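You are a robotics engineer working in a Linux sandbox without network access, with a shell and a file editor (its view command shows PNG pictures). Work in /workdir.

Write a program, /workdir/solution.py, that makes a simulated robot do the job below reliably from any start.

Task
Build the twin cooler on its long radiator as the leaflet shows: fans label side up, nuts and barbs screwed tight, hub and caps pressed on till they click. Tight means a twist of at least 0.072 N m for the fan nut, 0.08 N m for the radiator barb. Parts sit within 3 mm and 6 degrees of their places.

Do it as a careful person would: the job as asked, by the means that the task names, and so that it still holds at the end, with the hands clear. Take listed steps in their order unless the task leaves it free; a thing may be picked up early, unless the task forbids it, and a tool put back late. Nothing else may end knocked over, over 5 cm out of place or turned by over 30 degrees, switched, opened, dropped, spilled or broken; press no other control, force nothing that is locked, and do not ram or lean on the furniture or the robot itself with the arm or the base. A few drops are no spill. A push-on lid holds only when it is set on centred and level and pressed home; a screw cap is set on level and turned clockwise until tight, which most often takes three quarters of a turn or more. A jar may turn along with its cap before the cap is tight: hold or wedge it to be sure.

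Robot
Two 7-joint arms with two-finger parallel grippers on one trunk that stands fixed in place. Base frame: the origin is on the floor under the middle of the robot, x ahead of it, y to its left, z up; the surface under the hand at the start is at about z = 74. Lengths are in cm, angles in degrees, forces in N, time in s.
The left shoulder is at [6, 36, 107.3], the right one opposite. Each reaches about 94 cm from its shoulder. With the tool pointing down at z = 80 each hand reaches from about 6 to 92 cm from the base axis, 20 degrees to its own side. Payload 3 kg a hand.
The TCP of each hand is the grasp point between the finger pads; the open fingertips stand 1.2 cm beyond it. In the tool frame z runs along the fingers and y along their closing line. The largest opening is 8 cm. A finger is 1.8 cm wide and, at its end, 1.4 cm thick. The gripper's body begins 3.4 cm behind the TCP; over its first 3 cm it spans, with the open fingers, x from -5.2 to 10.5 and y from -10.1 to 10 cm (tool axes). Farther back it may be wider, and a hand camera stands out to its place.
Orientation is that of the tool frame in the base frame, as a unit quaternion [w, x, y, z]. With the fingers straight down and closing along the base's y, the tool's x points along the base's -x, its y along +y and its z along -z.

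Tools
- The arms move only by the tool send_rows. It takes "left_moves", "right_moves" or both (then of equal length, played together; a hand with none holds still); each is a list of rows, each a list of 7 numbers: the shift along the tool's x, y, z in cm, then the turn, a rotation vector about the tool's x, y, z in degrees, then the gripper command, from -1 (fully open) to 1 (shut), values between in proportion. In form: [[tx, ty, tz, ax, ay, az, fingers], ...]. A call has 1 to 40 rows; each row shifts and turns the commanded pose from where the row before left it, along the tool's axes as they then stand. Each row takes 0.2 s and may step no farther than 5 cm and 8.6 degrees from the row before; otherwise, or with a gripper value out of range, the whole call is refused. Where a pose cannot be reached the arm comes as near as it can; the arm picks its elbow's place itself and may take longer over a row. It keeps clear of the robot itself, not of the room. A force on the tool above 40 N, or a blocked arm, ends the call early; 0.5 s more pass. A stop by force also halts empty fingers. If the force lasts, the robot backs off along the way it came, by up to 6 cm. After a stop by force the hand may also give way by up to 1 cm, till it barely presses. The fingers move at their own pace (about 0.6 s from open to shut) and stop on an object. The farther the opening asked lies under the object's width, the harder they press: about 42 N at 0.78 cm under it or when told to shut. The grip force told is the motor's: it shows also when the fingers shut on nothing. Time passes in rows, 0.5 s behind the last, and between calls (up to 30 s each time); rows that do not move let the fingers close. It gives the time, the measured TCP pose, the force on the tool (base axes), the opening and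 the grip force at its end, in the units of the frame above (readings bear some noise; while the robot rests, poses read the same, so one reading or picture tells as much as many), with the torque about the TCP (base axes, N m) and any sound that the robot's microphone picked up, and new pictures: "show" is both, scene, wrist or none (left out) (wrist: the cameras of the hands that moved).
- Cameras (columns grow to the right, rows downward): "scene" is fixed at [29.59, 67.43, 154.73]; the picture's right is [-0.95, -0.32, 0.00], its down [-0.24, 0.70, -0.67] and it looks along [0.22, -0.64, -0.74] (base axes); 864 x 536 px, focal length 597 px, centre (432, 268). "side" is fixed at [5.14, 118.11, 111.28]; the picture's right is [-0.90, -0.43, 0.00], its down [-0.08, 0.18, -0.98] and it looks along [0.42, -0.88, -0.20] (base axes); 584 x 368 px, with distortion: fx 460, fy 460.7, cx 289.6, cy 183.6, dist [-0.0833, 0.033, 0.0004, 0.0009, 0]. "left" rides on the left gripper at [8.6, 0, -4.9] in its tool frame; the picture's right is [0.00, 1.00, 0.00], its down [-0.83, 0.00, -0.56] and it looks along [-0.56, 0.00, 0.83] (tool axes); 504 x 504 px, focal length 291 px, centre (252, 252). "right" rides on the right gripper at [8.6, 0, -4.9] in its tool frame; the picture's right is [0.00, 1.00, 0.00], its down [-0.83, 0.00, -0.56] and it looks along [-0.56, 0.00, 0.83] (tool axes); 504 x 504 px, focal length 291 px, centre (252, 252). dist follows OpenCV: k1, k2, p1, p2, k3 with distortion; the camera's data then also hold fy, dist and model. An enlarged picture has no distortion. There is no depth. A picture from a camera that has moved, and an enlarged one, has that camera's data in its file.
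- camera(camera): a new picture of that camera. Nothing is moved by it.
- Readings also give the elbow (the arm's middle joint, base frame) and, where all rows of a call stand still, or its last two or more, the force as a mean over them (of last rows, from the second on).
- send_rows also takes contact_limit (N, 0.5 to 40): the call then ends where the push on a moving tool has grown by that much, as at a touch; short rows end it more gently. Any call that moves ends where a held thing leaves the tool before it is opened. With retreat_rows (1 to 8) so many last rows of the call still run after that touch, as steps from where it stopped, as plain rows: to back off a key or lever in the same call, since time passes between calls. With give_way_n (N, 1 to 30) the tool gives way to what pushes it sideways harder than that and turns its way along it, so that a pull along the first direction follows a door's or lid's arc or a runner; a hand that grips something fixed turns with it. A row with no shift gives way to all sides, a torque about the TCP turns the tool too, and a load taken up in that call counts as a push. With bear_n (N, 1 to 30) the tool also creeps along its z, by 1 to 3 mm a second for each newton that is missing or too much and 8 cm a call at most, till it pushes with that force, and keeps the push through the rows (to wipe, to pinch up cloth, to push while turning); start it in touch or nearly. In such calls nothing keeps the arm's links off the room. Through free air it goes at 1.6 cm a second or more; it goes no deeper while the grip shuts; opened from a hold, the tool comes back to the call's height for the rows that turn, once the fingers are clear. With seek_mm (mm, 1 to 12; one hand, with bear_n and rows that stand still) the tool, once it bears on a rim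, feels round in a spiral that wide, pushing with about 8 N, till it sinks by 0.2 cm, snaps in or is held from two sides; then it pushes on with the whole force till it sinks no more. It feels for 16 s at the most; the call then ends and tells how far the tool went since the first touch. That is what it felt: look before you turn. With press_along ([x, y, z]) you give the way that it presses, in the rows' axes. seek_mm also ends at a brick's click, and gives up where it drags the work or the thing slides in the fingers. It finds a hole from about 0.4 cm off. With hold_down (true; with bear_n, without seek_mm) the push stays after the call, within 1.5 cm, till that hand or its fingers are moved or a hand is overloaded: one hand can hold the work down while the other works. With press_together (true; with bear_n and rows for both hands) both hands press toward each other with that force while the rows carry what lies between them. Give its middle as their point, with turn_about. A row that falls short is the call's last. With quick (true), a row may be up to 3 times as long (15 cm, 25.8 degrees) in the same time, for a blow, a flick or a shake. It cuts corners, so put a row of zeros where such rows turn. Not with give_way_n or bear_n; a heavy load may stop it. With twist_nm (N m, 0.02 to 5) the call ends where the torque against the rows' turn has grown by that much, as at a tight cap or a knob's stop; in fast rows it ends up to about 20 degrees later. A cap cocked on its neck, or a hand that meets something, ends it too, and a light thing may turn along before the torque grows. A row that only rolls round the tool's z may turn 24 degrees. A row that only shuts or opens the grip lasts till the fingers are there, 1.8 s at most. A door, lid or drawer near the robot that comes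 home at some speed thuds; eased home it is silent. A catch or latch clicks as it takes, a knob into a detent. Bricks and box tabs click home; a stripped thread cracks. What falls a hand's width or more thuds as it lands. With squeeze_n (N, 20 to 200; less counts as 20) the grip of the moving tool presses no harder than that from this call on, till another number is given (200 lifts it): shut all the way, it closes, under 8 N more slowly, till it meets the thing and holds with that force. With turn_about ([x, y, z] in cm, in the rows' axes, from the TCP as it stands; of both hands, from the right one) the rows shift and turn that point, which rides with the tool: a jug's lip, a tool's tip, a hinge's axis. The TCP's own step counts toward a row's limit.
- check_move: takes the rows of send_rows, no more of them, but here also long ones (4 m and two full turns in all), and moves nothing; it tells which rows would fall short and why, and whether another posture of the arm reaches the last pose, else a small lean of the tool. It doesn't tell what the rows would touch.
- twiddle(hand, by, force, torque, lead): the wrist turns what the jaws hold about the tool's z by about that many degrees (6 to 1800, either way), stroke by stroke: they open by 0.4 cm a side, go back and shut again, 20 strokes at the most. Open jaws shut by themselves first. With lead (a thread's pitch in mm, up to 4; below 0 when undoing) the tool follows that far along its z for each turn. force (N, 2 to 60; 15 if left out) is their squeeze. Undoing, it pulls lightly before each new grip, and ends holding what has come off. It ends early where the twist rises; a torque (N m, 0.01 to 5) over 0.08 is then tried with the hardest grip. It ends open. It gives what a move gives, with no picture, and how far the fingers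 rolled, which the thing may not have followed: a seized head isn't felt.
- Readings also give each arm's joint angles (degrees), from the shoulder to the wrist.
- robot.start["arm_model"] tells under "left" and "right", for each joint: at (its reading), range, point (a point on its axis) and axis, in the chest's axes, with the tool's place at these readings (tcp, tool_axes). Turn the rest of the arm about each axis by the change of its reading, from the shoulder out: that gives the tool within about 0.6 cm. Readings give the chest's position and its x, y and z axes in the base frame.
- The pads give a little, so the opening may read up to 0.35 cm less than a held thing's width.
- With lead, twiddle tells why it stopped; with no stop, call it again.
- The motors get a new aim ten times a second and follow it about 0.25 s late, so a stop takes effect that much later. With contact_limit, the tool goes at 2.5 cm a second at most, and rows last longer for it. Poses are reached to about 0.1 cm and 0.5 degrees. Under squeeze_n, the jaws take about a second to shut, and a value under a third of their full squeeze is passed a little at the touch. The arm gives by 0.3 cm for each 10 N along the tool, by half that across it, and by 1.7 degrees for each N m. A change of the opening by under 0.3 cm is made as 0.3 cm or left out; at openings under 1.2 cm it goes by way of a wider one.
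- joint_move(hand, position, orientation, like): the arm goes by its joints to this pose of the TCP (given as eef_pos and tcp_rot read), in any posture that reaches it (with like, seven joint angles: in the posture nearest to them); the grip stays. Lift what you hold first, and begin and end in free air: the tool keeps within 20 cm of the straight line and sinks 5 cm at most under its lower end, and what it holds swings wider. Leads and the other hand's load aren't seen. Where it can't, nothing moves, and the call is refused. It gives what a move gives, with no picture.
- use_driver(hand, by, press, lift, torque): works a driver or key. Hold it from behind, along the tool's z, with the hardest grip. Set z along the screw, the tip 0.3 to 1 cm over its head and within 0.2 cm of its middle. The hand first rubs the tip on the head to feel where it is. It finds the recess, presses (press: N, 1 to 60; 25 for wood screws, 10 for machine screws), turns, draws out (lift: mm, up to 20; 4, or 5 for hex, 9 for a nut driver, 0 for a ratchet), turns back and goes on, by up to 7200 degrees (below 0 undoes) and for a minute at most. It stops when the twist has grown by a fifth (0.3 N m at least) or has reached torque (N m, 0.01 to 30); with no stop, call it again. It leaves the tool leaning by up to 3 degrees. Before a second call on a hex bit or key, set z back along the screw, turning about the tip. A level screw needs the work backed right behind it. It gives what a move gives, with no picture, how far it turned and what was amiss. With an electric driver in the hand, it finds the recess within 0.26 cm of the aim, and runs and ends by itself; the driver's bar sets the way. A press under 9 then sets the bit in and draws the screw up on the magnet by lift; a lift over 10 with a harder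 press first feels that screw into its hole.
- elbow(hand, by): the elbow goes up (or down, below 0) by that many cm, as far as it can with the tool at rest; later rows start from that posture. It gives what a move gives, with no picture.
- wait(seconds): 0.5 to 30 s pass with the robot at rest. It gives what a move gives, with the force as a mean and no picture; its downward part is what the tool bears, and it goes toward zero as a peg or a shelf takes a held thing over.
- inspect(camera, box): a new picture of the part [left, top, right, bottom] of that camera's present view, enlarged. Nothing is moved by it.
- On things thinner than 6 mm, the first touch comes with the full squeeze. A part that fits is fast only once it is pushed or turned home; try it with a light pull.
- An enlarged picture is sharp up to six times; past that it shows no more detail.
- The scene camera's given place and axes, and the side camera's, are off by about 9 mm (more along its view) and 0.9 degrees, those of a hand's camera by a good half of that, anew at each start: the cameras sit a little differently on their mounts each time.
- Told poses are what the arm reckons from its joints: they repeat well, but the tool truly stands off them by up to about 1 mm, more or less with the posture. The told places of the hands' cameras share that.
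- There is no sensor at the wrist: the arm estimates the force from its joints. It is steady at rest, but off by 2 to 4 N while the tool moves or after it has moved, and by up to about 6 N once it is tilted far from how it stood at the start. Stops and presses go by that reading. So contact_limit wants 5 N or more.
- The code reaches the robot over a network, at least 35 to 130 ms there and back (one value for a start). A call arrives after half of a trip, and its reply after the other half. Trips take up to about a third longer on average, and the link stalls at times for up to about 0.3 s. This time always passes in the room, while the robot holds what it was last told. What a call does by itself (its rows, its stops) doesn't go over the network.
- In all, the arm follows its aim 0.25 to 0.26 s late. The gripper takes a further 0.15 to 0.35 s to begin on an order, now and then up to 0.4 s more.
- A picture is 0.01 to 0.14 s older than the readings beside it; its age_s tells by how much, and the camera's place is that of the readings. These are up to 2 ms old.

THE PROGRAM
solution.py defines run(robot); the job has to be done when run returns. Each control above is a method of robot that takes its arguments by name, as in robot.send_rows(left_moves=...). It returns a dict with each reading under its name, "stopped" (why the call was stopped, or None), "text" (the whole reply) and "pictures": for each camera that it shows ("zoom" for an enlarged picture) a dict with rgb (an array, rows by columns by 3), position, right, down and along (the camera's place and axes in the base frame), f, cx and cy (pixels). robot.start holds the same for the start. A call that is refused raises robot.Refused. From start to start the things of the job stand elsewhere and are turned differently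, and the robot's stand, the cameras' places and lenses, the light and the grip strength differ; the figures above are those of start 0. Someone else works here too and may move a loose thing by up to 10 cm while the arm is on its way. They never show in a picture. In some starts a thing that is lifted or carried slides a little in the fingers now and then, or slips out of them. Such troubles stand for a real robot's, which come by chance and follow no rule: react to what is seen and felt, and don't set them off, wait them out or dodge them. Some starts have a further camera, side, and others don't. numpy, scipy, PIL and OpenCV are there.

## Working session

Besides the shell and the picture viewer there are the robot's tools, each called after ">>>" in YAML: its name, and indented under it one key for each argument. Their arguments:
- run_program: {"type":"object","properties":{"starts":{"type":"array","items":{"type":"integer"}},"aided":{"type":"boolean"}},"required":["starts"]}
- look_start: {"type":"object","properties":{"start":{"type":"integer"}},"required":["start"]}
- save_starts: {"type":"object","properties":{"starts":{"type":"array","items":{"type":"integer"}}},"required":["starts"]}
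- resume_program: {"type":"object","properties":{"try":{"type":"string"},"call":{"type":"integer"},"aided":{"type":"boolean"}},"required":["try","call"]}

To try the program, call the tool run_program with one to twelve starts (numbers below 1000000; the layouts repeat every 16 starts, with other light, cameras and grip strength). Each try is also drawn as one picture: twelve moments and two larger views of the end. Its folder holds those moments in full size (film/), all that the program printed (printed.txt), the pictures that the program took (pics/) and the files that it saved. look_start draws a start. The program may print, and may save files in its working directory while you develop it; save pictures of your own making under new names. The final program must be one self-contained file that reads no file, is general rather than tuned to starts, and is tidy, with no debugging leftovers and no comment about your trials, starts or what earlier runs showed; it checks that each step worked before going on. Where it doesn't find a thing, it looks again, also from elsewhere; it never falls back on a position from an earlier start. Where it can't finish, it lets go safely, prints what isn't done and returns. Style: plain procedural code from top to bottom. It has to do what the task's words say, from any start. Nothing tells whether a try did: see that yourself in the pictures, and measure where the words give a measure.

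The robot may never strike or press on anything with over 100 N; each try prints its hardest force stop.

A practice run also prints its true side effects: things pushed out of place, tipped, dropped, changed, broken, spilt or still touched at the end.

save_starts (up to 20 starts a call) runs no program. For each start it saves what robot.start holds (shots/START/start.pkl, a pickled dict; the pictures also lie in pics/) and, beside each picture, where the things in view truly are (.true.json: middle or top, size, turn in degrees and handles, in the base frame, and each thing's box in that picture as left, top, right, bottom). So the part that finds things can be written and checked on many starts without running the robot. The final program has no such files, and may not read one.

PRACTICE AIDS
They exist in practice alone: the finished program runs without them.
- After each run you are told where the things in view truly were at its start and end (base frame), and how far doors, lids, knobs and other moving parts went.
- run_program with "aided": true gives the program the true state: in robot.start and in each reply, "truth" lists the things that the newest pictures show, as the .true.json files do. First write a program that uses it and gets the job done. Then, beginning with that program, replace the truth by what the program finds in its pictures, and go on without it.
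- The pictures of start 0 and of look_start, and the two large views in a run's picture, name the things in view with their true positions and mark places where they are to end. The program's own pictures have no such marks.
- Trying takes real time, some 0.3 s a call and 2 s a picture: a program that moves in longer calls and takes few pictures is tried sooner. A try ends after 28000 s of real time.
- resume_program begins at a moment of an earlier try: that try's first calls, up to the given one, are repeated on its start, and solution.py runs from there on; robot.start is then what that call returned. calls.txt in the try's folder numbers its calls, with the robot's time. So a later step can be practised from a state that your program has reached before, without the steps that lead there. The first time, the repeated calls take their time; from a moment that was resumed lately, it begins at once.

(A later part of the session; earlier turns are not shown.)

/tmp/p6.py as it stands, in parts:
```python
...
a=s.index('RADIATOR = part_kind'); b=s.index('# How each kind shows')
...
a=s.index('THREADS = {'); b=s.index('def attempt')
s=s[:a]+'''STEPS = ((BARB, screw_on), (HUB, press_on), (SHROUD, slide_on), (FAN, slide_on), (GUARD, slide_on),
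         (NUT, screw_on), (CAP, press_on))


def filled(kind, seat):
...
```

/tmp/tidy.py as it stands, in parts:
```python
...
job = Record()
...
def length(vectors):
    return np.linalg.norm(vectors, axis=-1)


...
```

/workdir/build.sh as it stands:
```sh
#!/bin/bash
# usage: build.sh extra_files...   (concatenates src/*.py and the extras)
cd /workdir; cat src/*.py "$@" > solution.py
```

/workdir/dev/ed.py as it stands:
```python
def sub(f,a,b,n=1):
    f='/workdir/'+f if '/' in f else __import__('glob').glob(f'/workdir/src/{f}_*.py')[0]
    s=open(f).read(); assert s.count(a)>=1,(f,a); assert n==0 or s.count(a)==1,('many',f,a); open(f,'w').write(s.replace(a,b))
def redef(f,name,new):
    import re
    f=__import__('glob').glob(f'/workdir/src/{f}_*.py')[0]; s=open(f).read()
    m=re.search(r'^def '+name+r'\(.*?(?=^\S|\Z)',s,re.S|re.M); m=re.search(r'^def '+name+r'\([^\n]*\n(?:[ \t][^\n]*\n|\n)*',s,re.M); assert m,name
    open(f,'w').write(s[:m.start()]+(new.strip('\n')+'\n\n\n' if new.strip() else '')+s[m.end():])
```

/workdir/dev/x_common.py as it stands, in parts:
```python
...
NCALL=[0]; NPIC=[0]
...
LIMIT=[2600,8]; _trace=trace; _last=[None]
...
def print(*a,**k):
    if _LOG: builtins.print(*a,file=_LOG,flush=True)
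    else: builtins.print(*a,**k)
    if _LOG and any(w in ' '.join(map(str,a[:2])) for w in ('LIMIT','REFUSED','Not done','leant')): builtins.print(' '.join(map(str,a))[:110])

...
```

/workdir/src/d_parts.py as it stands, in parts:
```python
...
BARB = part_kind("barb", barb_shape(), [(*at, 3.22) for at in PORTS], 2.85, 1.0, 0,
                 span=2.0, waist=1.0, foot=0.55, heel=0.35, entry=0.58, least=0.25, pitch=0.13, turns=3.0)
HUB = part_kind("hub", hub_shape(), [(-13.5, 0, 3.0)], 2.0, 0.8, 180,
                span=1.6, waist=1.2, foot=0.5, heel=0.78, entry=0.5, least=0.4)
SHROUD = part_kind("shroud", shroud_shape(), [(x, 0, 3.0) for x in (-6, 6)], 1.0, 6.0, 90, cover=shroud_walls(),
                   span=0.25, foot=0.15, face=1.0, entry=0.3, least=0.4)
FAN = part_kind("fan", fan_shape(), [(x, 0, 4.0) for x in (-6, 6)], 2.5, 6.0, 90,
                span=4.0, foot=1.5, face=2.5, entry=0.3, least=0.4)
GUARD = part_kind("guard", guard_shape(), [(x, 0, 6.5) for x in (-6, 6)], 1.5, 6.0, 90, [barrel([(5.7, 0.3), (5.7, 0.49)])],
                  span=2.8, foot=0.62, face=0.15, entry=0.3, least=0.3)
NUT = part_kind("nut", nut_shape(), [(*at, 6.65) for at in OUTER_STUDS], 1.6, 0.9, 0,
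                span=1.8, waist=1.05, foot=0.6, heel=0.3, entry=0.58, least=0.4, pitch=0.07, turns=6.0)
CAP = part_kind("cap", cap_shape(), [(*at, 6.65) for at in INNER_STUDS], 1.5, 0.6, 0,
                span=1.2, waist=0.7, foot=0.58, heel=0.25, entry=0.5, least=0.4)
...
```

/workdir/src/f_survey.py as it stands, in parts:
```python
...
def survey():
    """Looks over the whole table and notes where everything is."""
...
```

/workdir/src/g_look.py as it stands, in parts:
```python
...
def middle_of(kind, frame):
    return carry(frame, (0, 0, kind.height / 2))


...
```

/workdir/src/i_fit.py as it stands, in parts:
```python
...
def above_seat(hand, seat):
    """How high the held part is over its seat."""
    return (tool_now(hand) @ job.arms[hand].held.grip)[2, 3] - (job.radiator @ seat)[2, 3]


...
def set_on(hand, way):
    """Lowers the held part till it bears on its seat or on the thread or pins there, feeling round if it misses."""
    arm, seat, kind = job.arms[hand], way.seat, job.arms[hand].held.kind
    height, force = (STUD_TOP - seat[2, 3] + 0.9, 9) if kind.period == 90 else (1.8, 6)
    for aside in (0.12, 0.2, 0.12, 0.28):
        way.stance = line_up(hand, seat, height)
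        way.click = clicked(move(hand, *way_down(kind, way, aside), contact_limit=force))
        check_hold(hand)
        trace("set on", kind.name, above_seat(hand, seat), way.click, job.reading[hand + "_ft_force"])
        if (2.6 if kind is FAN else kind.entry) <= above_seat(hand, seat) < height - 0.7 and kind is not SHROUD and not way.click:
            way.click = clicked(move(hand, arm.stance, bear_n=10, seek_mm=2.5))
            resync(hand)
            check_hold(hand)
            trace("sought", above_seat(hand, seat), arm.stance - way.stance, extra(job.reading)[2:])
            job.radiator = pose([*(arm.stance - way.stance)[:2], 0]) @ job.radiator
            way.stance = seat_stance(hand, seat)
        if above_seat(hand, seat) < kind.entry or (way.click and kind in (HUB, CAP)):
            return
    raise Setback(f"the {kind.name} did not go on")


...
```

```bash
cd /workdir; python3 - <<'E'
exec(open('/workdir/dev/ed.py').read())
sub('i','for aside in (0.12, 0.2, 0.12, 0.28):','for aside in (0.08, 0.16, 0.08, 0.24):')
sub('i','if (2.6 if kind is FAN else kind.entry) <= above_seat(hand, seat) < height - 0.7 and kind is not SHROUD and not way.click:','if kind.entry <= above_seat(hand, seat) < height - 0.7 and kind not in (SHROUD, FAN) and not way.click:')
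E
cat src/f_survey.py; ls shots | tr '\n' ' '; ls dev; head -c 1500 runs/030_start165/log.txt; ls -d runs/031*; cat runs/031*/log.txt | cut -c1-150 | head -30
```

```text
# ---------------------------------------------------------------- the survey from high up

PLAN, PLAN_SIZE = flat(15, -85, TABLE), (450, 750)
STATIONS = {"left": ((46, 24, 34), (76, 24, 18), (58, -2, 28)), "right": ((44, -40, 34), (76, -40, 18), (58, -20, 28))}
QUARTERS = ([0, 0, 270, 270], [234, 0, 504, 270], [0, 170, 270, 440], [234, 170, 504, 440])


def onto(view, image, frame, size, cell=CELL):
    """An image of a view as it lies on the x-y plane of a frame; rows run along y and columns along x."""
    lens = np.array([[view.f, 0, view.centre[0]], [0, view.f, view.centre[1]], [0, 0, 1]])
    mapping = lens @ (inverse(camera_of(view)) @ frame)[:3, [0, 1, 3]] * [cell, cell, 1]
    return cv2.warpPerspective(image, mapping, size, flags=cv2.INTER_LINEAR | cv2.WARP_INVERSE_MAP)


def blot(view, pieces, frame):
    """Marks where some pieces hide the table in a view."""
    free = vars(view).setdefault("free", np.ones(view.rgb.shape[:2], np.float32))
    for piece in pieces:
        pixels, depths = project(view, carry(frame, piece.points))
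        if (depths > 1).sum() > 3:
            rim = cv2.convexHull(np.clip(pixels[depths > 1], -20000, 20000).astype(np.int32))
            cv2.fillConvexPoly(free, rim, 0)
            cv2.polylines(free, [rim], True, 0, 5)


def cue(view, name):
    """How much each pixel of a survey picture has of some look, from 0 to 1."""
    colour = cv2.GaussianBlur(view.rgb.astype(np.float32), (0, 0), 1.0) + 4
    span = int(view.f / 42 * (16 if name in ("black", "blue") else 4.5))
    paper = cv2.blur(cv2.morphologyEx(colour, cv2.MORPH_CLOSE, np.ones((span, span))), (span // 2, span // 2))
    red, green, blue = cv2.split(colour / np.maximum(paper, 0.6 * np.percentile(colour[::4, ::4], 80, axis=(0, 1))).astype(np.float32))
    light, dark = (red + green + blue) / 3, 1 - np.maximum(red, blue)
    value = {"black": 5 * (dark - 0.45), "dark": 3 * (dark - 0.3), "grey": 4 * (0.92 - light),
             "red": 3 * (1 - 1.6 * green / red), "blue": 4 * (1 - 1.4 * red / blue),
             "yellow": 7 * (green - blue - 0.24), "wood": 8 * (red - blue - 0.12),
             "glitter": 12 * np.abs(light - cv2.GaussianBlur(light, (0, 0), 3)) - 0.2}
    return np.clip(value[name], 0, 1)


def mosaic(views, name, points):
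    """How much of some look the views show, on average, at a grid of points."""
    total, weight = 0, 1e-3
    for view in views:
        pixels = project(view, points)[0] + 1
        total += sample(np.pad(cue(view, name) * view.free, 1), pixels)
        weight += sample(np.pad(view.free, 1), pixels)
    return total / weight


def plan_points():
    columns, rows = np.meshgrid(*map(np.arange, PLAN_SIZE))
    return carry(PLAN, np.dstack([columns, rows, 0 * rows]) * CELL)


def on_table(points, margin):
    return (carry(inverse(job.corner), points)[..., :2] > margin).all(-1)


def peaks(response, points, apart, count, least):
    """The highest spots of a map over a grid of points, as (value, point) pairs."""
    found = []
    response = response * on_table(points, 0.3)
    while len(found) < count and response.max() > least:
        found.append((float(response.max()), points[np.unravel_index(response.argmax(), response.shape)]))
        response[length((points - found[-1][1])[..., :2]) < apart] = 0
    return found


def ring_filter(image, bands):
    """The weighted sum of an image's means over some rings (inner radius, outer radius, weight) round each cell."""
    half = int(bands[-1][1] / CELL) + 1
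    radii = np.hypot(*np.mgrid[-half:half + 1, -half:half + 1]) * CELL
    rings = [(radii >= inner) & (radii <= outer) for inner, outer, _ in bands]
    return cv2.filter2D(image, -1, sum(ring * band[2] / ring.sum() for ring, band in zip(rings, bands)))


def best_views(views, points, count=3):
    """The views that show most of some points, the steepest first."""
    def merit(view):
        seen = sample(np.pad(view.free, 1), project(view, points)[0][None] + 1).mean()
        return seen + 0.3 * unit(camera_of(view)[:3, 3] - points.mean(0))[2] if seen > 0.15 else 0
    return [view for view in sorted(views, key=merit, reverse=True)[:count] if merit(view)]


def fit_from_afar(views, form, guesses, reach, tries=3, count=3):
    """The score and pose of a shape that lies near one of some level poses."""
    views = best_views(views, carry(guesses[0], form.points[::max(1, len(form.points) // 200)]), count)
    if not views:
        return 0.0, guesses[0]
    found = search(views[0], form, guesses, reach, fingers_in(views[0]), 0.08 + length(np.ptp(form.points, axis=0)) / 200)
    return best_of(refine(views, form, frame, [0.5, 0.5, 0.03, 0.05, 0.05, 3], 0.4, fingers_in)[::-1] for _, frame in found[:tries])


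def find_corner(views):
    """The pose of the table's front right corner."""
    slopes = []
    for view in views:
        plan, free = (onto(view, image, PLAN, PLAN_SIZE) for image in (toned(view, "light")[0], view.free))
        inside = cv2.erode(free, np.ones((7, 7))) > 0.99
        slopes.append([firmness(step) * inside for step in np.gradient(np.log(cv2.GaussianBlur(plan, (0, 0), 1) + 10))] + [inside])
    sideways, ahead, seen = np.sum(slopes, 0, dtype=np.float32)
    x, y = job.radiator[:2, 3]
    fits = []
    for yaw in np.arange(-6, 6.1, 0.5):
        turn = flat(x, y, TABLE, yaw)

        def along(slope, points):
            return sample(slope / (seen + 1e-3), carry(inverse(PLAN) @ turn, points)[..., :2] / CELL).mean(1)
        fronts, rights = np.arange(-48, -12, 0.1), np.arange(-70, -32, 0.1)
        front = along(ahead, corners(fronts, range(-35, 45), (0,)).reshape(len(fronts), -1, 3))
        right = along(sideways, corners(range(-20, 30), rights, (0,)).reshape(-1, len(rights), 3).swapaxes(0, 1))
        fits.append((front.max() + 0.5 * right.max(), turn @ flat(fronts[front.argmax()], rights[right.argmax()], 0)))
    trace("corner", best_of(fits)[0], six(best_of(fits)[1]))
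    return best_of(fits)[1]


def first_sight_of_radiator(views):
    """The score and pose of the bare radiator, the largest black thing on the table."""
    black = (mosaic(views, "black", plan_points() + 2.2 * UP) > 0.5).astype(np.uint8)
    black = cv2.morphologyEx(cv2.morphologyEx(black, cv2.MORPH_CLOSE, np.ones((7, 7))), cv2.MORPH_OPEN, np.ones((15, 15)))
    fits = []
    for contour in cv2.findContours(black, cv2.RETR_EXTERNAL, cv2.CHAIN_APPROX_SIMPLE)[0]:
        middle, sides, angle = cv2.minAreaRect(contour)
        if 8 < min(sides) * CELL < 18 and 22 < max(sides) * CELL < 40:
            rough = flat(*carry(PLAN, np.array([*middle, 0]) * CELL), angle + 90 * (sides[0] < sides[1]))
            near = best_views(views, carry(rough, RADIATOR.form.points), 8)
            for view, flip in product(near[:6], (0, 180)):
                turned = [rough @ flat(0, 0, 0, flip + turn) for turn in range(-7, 8)]
                for _, guess in search(view, RADIATOR.form, turned, 3.5, fingers_in(view), 0.15)[:1]:
                    frame, score = refine(near, RADIATOR.form, guess, [1, 1, 0.03, 0.05, 0.05, 3], 0.5, fingers_in)
                    fits.append((score + agreement(near, FITTINGS, frame, fingers_in), frame))
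    trace("radiator fits", np.array([fit[0] for fit in fits]))
    return best_of(fits)


def find_leaflet(views):
    """The pose of the leaflet: the leaning plane behind the radiator on which the views' print agrees."""
    prints = []
    for view in views:
        light = np.log(cv2.GaussianBlur(toned(view, "light")[0], (0, 0), 1.2) + 10)
        prints.append(np.tanh(25 * np.gradient(light, axis=1)) * cv2.erode(view.free, np.ones((11, 11))))
    fits = []
    for yaw in range(-27, 28, 3):
        for back in np.arange(4, 34, 0.6):
            foot = flat(*job.radiator[:3, 3], yaw) @ flat(back, 0, 0)
            layers = np.array([onto(view, image, foot @ SLOPE @ pose((3, -45, 0)), (50, 180), 0.5)
                               for view, image in zip(views, prints)])
            match = np.convolve((layers.sum(0) ** 2 - (layers ** 2).sum(0)).sum(1), np.ones(79), "same")
            fits.append((match.max(), foot @ flat(0, match.argmax() * 0.5 - 45, 0)))
    foot = best_of(fits)[1]
    fits = [refine(views, LEAFLET, foot @ flat(0, aside, 0), [0.5, 0.5, 0.05, 0.1, 0.1, 1.5], 0.8, fingers_in)[::-1]
            for aside in np.arange(-6, 6.1, 1.0)]
    trace("leaflet", best_of(fits)[0], six(foot), six(best_of(fits)[1]))
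    return best_of(fits)[1]


def find_strips(views):
    """The wooden strips, as (shape, pose) pairs."""
    wood = mosaic(views, "wood", plan_points() + 0.4 * UP) * on_table(plan_points(), 0.5).astype(np.float32)
    response = cv2.blur(wood, (135, 15)) - 0.8 * cv2.blur(wood, (135, 45))
    strips = []
    for _, point in peaks(response, plan_points(), 30, 2, 0.1):
        guesses = [flat(*point, bearing(job.corner[:3, 0]) + yaw) for yaw in range(-4, 5)]
        form = STRIPS[int(point[1] < job.radiator[1, 3])]
        score, frame = fit_from_afar(views, form, guesses, 3, 2, 6)
        trace("strip", score, six(frame))
        strips.append((form, levelled(frame)))
    return strips


def likely_spots(views, kind, points, vacant, count):
    """Where on a grid of points the views have the look of a kind of part, as (strength, point) pairs."""
    name, height, bands = SIGNS[kind.name]
    response = ring_filter(mosaic(views, name, points + height * UP) * vacant, bands)
    return peaks(response, points, 1.6 * kind.radius + 0.4, count, 0.12)


def doubt(kind, point):
    """Less than one where a part of a kind was looked for in vain."""
    return 0.5 ** sum(other is kind and length((point - spot)[:2]) < 1.0 for other, spot in job.misses)


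def new_part(kind, frame=None):
    """frame: its pose while it is loose and its place known. seat: its pose on the radiator. grip: in the tool frame.

    fast: whether it is fixed on its seat. sure: whether it was measured from near by. astray: whether it may lie on top of something.
    last_seen: where it went missing, and searches: how often it was looked for there.
    rests: the stances from which it was set down."""
    return Record(kind=kind, frame=frame, seat=None, grip=None, fast=False, sure=False, astray=False, last_seen=None,
                  searches=0, rests=[])


def find_parts(views, kind, count):
    """Up to count loose parts of a kind that lie on the table or on a strip."""
    points, found = plan_points(), []
    vacant = on_table(points, 0.6) & (ground().bare[cells(points)] < TABLE + 0.5)
    for strength, point in likely_spots(views, kind, points, vacant, count + 3):
        score, frame = fit_from_afar(views, kind.form, resting(kind, point), 0.6 + kind.radius / 5)
        trace("  cand", kind.name, point[:2], strength, score, lean(frame))
        if score > 0.6 * kind.least and score * strength > 0.25 * kind.least:
            found.append((score * strength * doubt(kind, point), frame))
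    found.sort(key=lambda fit: -fit[0])
    return [new_part(kind, set_level(kind, frame)[0]) for _, frame in found[:count]]


def take_stock(views):
    """Replaces the parts that lie on the table by those that the views show."""
    job.parts = [part for part in job.parts if part.seat is not None or (part.astray and part.frame is not None)]
    known = [(RADIATOR.bulk, job.radiator)] + [(part.kind.bulk, place_of(part)) for part in job.parts]
    known += [([piece for piece in pieces if piece.sign is None], frame) for pieces, frame in job.fixtures]
    for kind in (FAN, SHROUD, GUARD, HUB, CAP, NUT, BARB):
        for view in views:
            for pieces, frame in known:
                blot(view, pieces, frame)
        missing = kind.count - sum(part.kind is kind for part in job.parts)
        found = find_parts(views, kind, missing) if missing else []
        job.parts += found
        known = [(kind.bulk, part.frame) for part in found]


def size_up_room(views, ahead):
    """Finds the radiator and all that is fixed: the table's corner, the wall beside it, the leaflet and the strips."""
    score, frame = first_sight_of_radiator(views)
    if score < 0.45:
        raise Setback("the radiator was not found")
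    job.radiator = frame
    leaflet = find_leaflet(ahead)
    for view in views:
        blot(view, LEAFLET.solids, leaflet)
    job.corner = find_corner(views)
    job.fixtures = [([WALL], job.corner), (LEAFLET.solids, leaflet)] + [(form.solids, frame) for form, frame in find_strips(views)]


def sweep(first=False):
    """Pictures of the whole table from high up, and the first time some that look ahead."""
    views, ahead = [], []
    for hand in sorted(HANDS, key=lambda hand: job.arms[hand].parked):
        for x, y, tilt in STATIONS[hand]:
            travel(hand, aimed(hand, np.array([x, y, TABLE]), 42, 0, tilt), 8)
            views += [view_from(hand, call("inspect", camera=hand, box=box)["pictures"]["zoom"]) for box in QUARTERS]
            if job.arms[hand].mount_score < 0.8:
                calibrate(hand)
        for y in (y + 10, y - 8) if first else ():
            travel(hand, np.array([40, y, 113, 0, -6, 0.0]), 8)
            ahead.append(look(hand))
    for view in views + ahead:
        blot(view, finger_pieces(view.opening), view.tool)
    keep_log(views, ahead)
    return views, ahead


def survey():
    """Looks over the whole table and notes where everything is."""
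    first = job.radiator is None
    views, ahead = sweep(first)
    if first:
        size_up_room(views, ahead)
    else:
        find_radiator()
    take_stock(views)
    job.stale = False


0 1 10 11 12 13 14 15 2 3 4 5 6 7 8 9 L.sh
base0.py
cal.py
cal0.py
collect1.py
dims.py
e1.py
e2.py
e3.py
e4.py
e5.py
ed.py
leaf0.py
m.py
meas0.py
mount0.pkl
mount1.pkl
mount11.pkl
mount12.pkl
mount13.pkl
mount2.pkl
mount3.pkl
mount7.pkl
mount9.pkl
mr.py
off.py
p13.py
p_fan.py
p_wall.py
padm.py
plan.py
radm.py
res.py
rm.py
room0.pkl
room1.new
room1.pkl
room11.pkl
room12.pkl
room13.pkl
room14.new
room14.pkl
room15.new
room15.pkl
room152.new
room152.pkl
room2.new
room2.pkl
room3.new
room3.pkl
room4.new
room4.pkl
room5.new
room5.pkl
room6.new
room6.pkl
room7.new
room7.pkl
room8.new
room8.pkl
room9.pkl
state_cal0.pkl
state_fan0.pkl
state_guard0.pkl
state_over_fan.pkl
state_over_guard.pkl
state_over_shroud.pkl
state_shroud0.pkl
sv.py
t13.py
t13b.py
t13c.py
t13d.py
t150.py
t152.py
t154.py
t158.py
t_cal.py
t_cal2.py
t_mounts.py
t_ref.py
t_route.py
t_route2.py
t_route3.py
t_route4.py
t_self.py
t_shift.py
t_told.py
t_wall.py
tp.py
x1.py
x2.py
x_common.py
[0] checkpoint fit
[54] radiator fits [0.56  0.895 0.559 0.895 0.559 0.895 0.35  0.895 0.558 0.895 0.559 0.896]
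[54] leaflet 0.254 [ 72.41  -17.84   73.933   0.      0.     -3.   ] [ 72.746 -18.686  73.976   0.007  -0.055  -2.514]
[54] corner 1.306 [ 28.213 -62.871  74.      0.      0.      0.   ]
[54] strip 0.607 [ 50.781 -49.969  73.959   0.166  -0.091   0.002]
[54] strip 0.777 [50.509 22.999 73.919 -0.064 -0.019  0.073]
[54]   cand fan [ 60.6 -39.4] 1.014 0.75 0.043
[54]   cand fan [53.2 12.4] 0.979 0.776 0.014
[54]   cand shroud [40.8 -5. ] 0.697 0.53 0.013
[54]   cand shroud [ 40.2 -24.8] 0.695 0.648 0.054
[54]   cand shroud [ 72. -46.] 0.25 0.093 0.004
[54]   cand shroud [51.6 -0.4] 0.24 0.161 0.027
[54]   cand shroud [ 61.8 -39.6] 0.238 0.196 0.029
[54]   cand guard [37.  13.8] 0.908 0.38 0.02
[54]   cand guard [ 38.6 -39.4] 0.871 0.443 0.012
[54]   cand guard [31.2 -7.2] 0.637 0.06 0.002
[54]   cand guard [63.4 11. ] 0.596 0.059 0.001
[54]   cand guard [75.2  6.4] 0.592 0.05 0.001
[54]   cand hub [76.8 13.8] 0.968 0.801 89.992
[54]   cand hub [78.  12.6] 0.736 0.8 89.992
[54]   cand hub [75.6 15. ] 0.676 0.502 89.992
[54]   cand hub [ 39.  -49.2] 0.287 0.281 89.995
[54]   cand cap [ 68.8 -50.6] 0.989 0.601 90.002
[54]   cand cap [ 50.4 -58.6] 0.987 0.628 90.001
[54]   cand cap [ 32.6 -55. ] 0.983 0.562 90.0
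[54]   cand cap [ 33.  -49.2] 0.954 0.612 90.002
[54]   cand nut [75.6  6.4] 1.0 0.615 0.001
[54]   cand nut [63.6 11.2] 0.985 0.568 0.002
[54]   cand nut [39.6 30runs/031_start161
runs/031_start167
runs/031_start174
[14] mount left 0.926 [-0.372  0.583 -0.449  0.124  0.104 -0.733] [0.047 0.014 0.012]
[41] mount right 0.789 [-0.056  0.166  1.622  0.397 -0.474 -0.621] [-0.043 -0.009  0.02 ]
[53] mount right 0.88 [-0.054  0.131  1.638  0.12  -0.455 -0.55 ] [-0.062 -0.011  0.022]
[63] radiator fits [0.762 1.001 0.555 1.    0.559 1.    0.558 1.    0.556 1.    0.557 1.   ]
[63] leaflet 0.286 [ 81.83  -20.07   73.864   0.      0.      3.   ] [ 82.431 -21.815  73.842   0.073  -0.016   4.223]
[63] corner 1.322 [ 38.034 -62.818  74.      0.      0.      0.   ]
[63] strip 0.664 [ 60.538 -50.001  73.826   0.185  -0.047  -0.018]
[63] strip 0.743 [60.397 23.066 74.017 -0.111  0.062  0.014]
[63]   cand fan [ 64.8 -38.6] 1.018 0.837 0.003
[63]   cand fan [66.2 12.2] 0.96 0.767 0.012
[63]   cand shroud [45.2 -7. ] 0.653 0.461 0.03
[63]   cand shroud [ 50.6 -21.6] 0.629 0.432 0.032
[63]   cand shroud [ 64.2 -51. ] 0.216 0.144 0.003
[63]   cand shroud [ 66.  -39.8] 0.212 0.501 0.005
[63]   cand shroud [ 56.4 -10. ] 0.182 0.166 0.011
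[63]   cand guard [ 49.8 -36.8] 0.834 0.482 0.007
[63]   cand guard [50.   9.2] 0.709 0.463 0.011
[63]   cand guard [75. 14.] 0.626 0.084 0.003
[63]   cand guard [47.6 28.2] 0.59 0.041 0.003
[63]   cand guard [64.8 29.2] 0.574 0.029 0.001
[63]   cand hub [88.  19.6] 0.979 0.76 90.003
[63]   cand hub [88.6 18. ] 0.865 0.761 90.004
[63]   cand hub [87.4 21.2] 0.558 0.315 89.998
[63]   cand hub [86.8 18.4] 0.229 0.761 90.004
[63]   cand cap [ 54.8 -53.2] 0.997 0.531 90.002
[63]   cand cap [ 43.2 -49.6] 0.966 0.59 90.002
[63]   cand cap [ 39.8 -30.6] 0.963 0.513 89.997
[63]   cand cap [ 74.4 -33.6] 0.954 0.535 89.997
[63]   cand nut [41.2 18.8] 0.994 0.554 0.006
[63]   cand nut [47.6 28.4] 0.993 0.742 0.006
```

```bash
cd /workdir; cat > dev/p_survey.py <<'E'
def build():
    t=job.robot.start.get('truth') or []
    t=t if isinstance(t,list) else t.get('things',t)
    try: survey()
    except Setback as e: print('DEV LIMIT',e); raise SystemExit
    out=[]
    for k in (BARB,HUB,SHROUD,FAN,GUARD,NUT,CAP):
        mine=[middle_of(k,p.frame) for p in job.parts if p.kind is k]
        e=[min([length((m-x['centre'])[:2]) for m in mine],default=99) for x in t if x['name'].endswith(k.name)]
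        out.append(f"{k.name[:3]}{len(mine)}:{max(e,default=-1):.1f}")
    print('DEV LIMIT',NCALL[0],*[round(a.mount_score,2) for a in job.arms.values()],*out)
    raise SystemExit
E
./build.sh dev/x_common.py dev/p_survey.py
```

```text
(no output)
```

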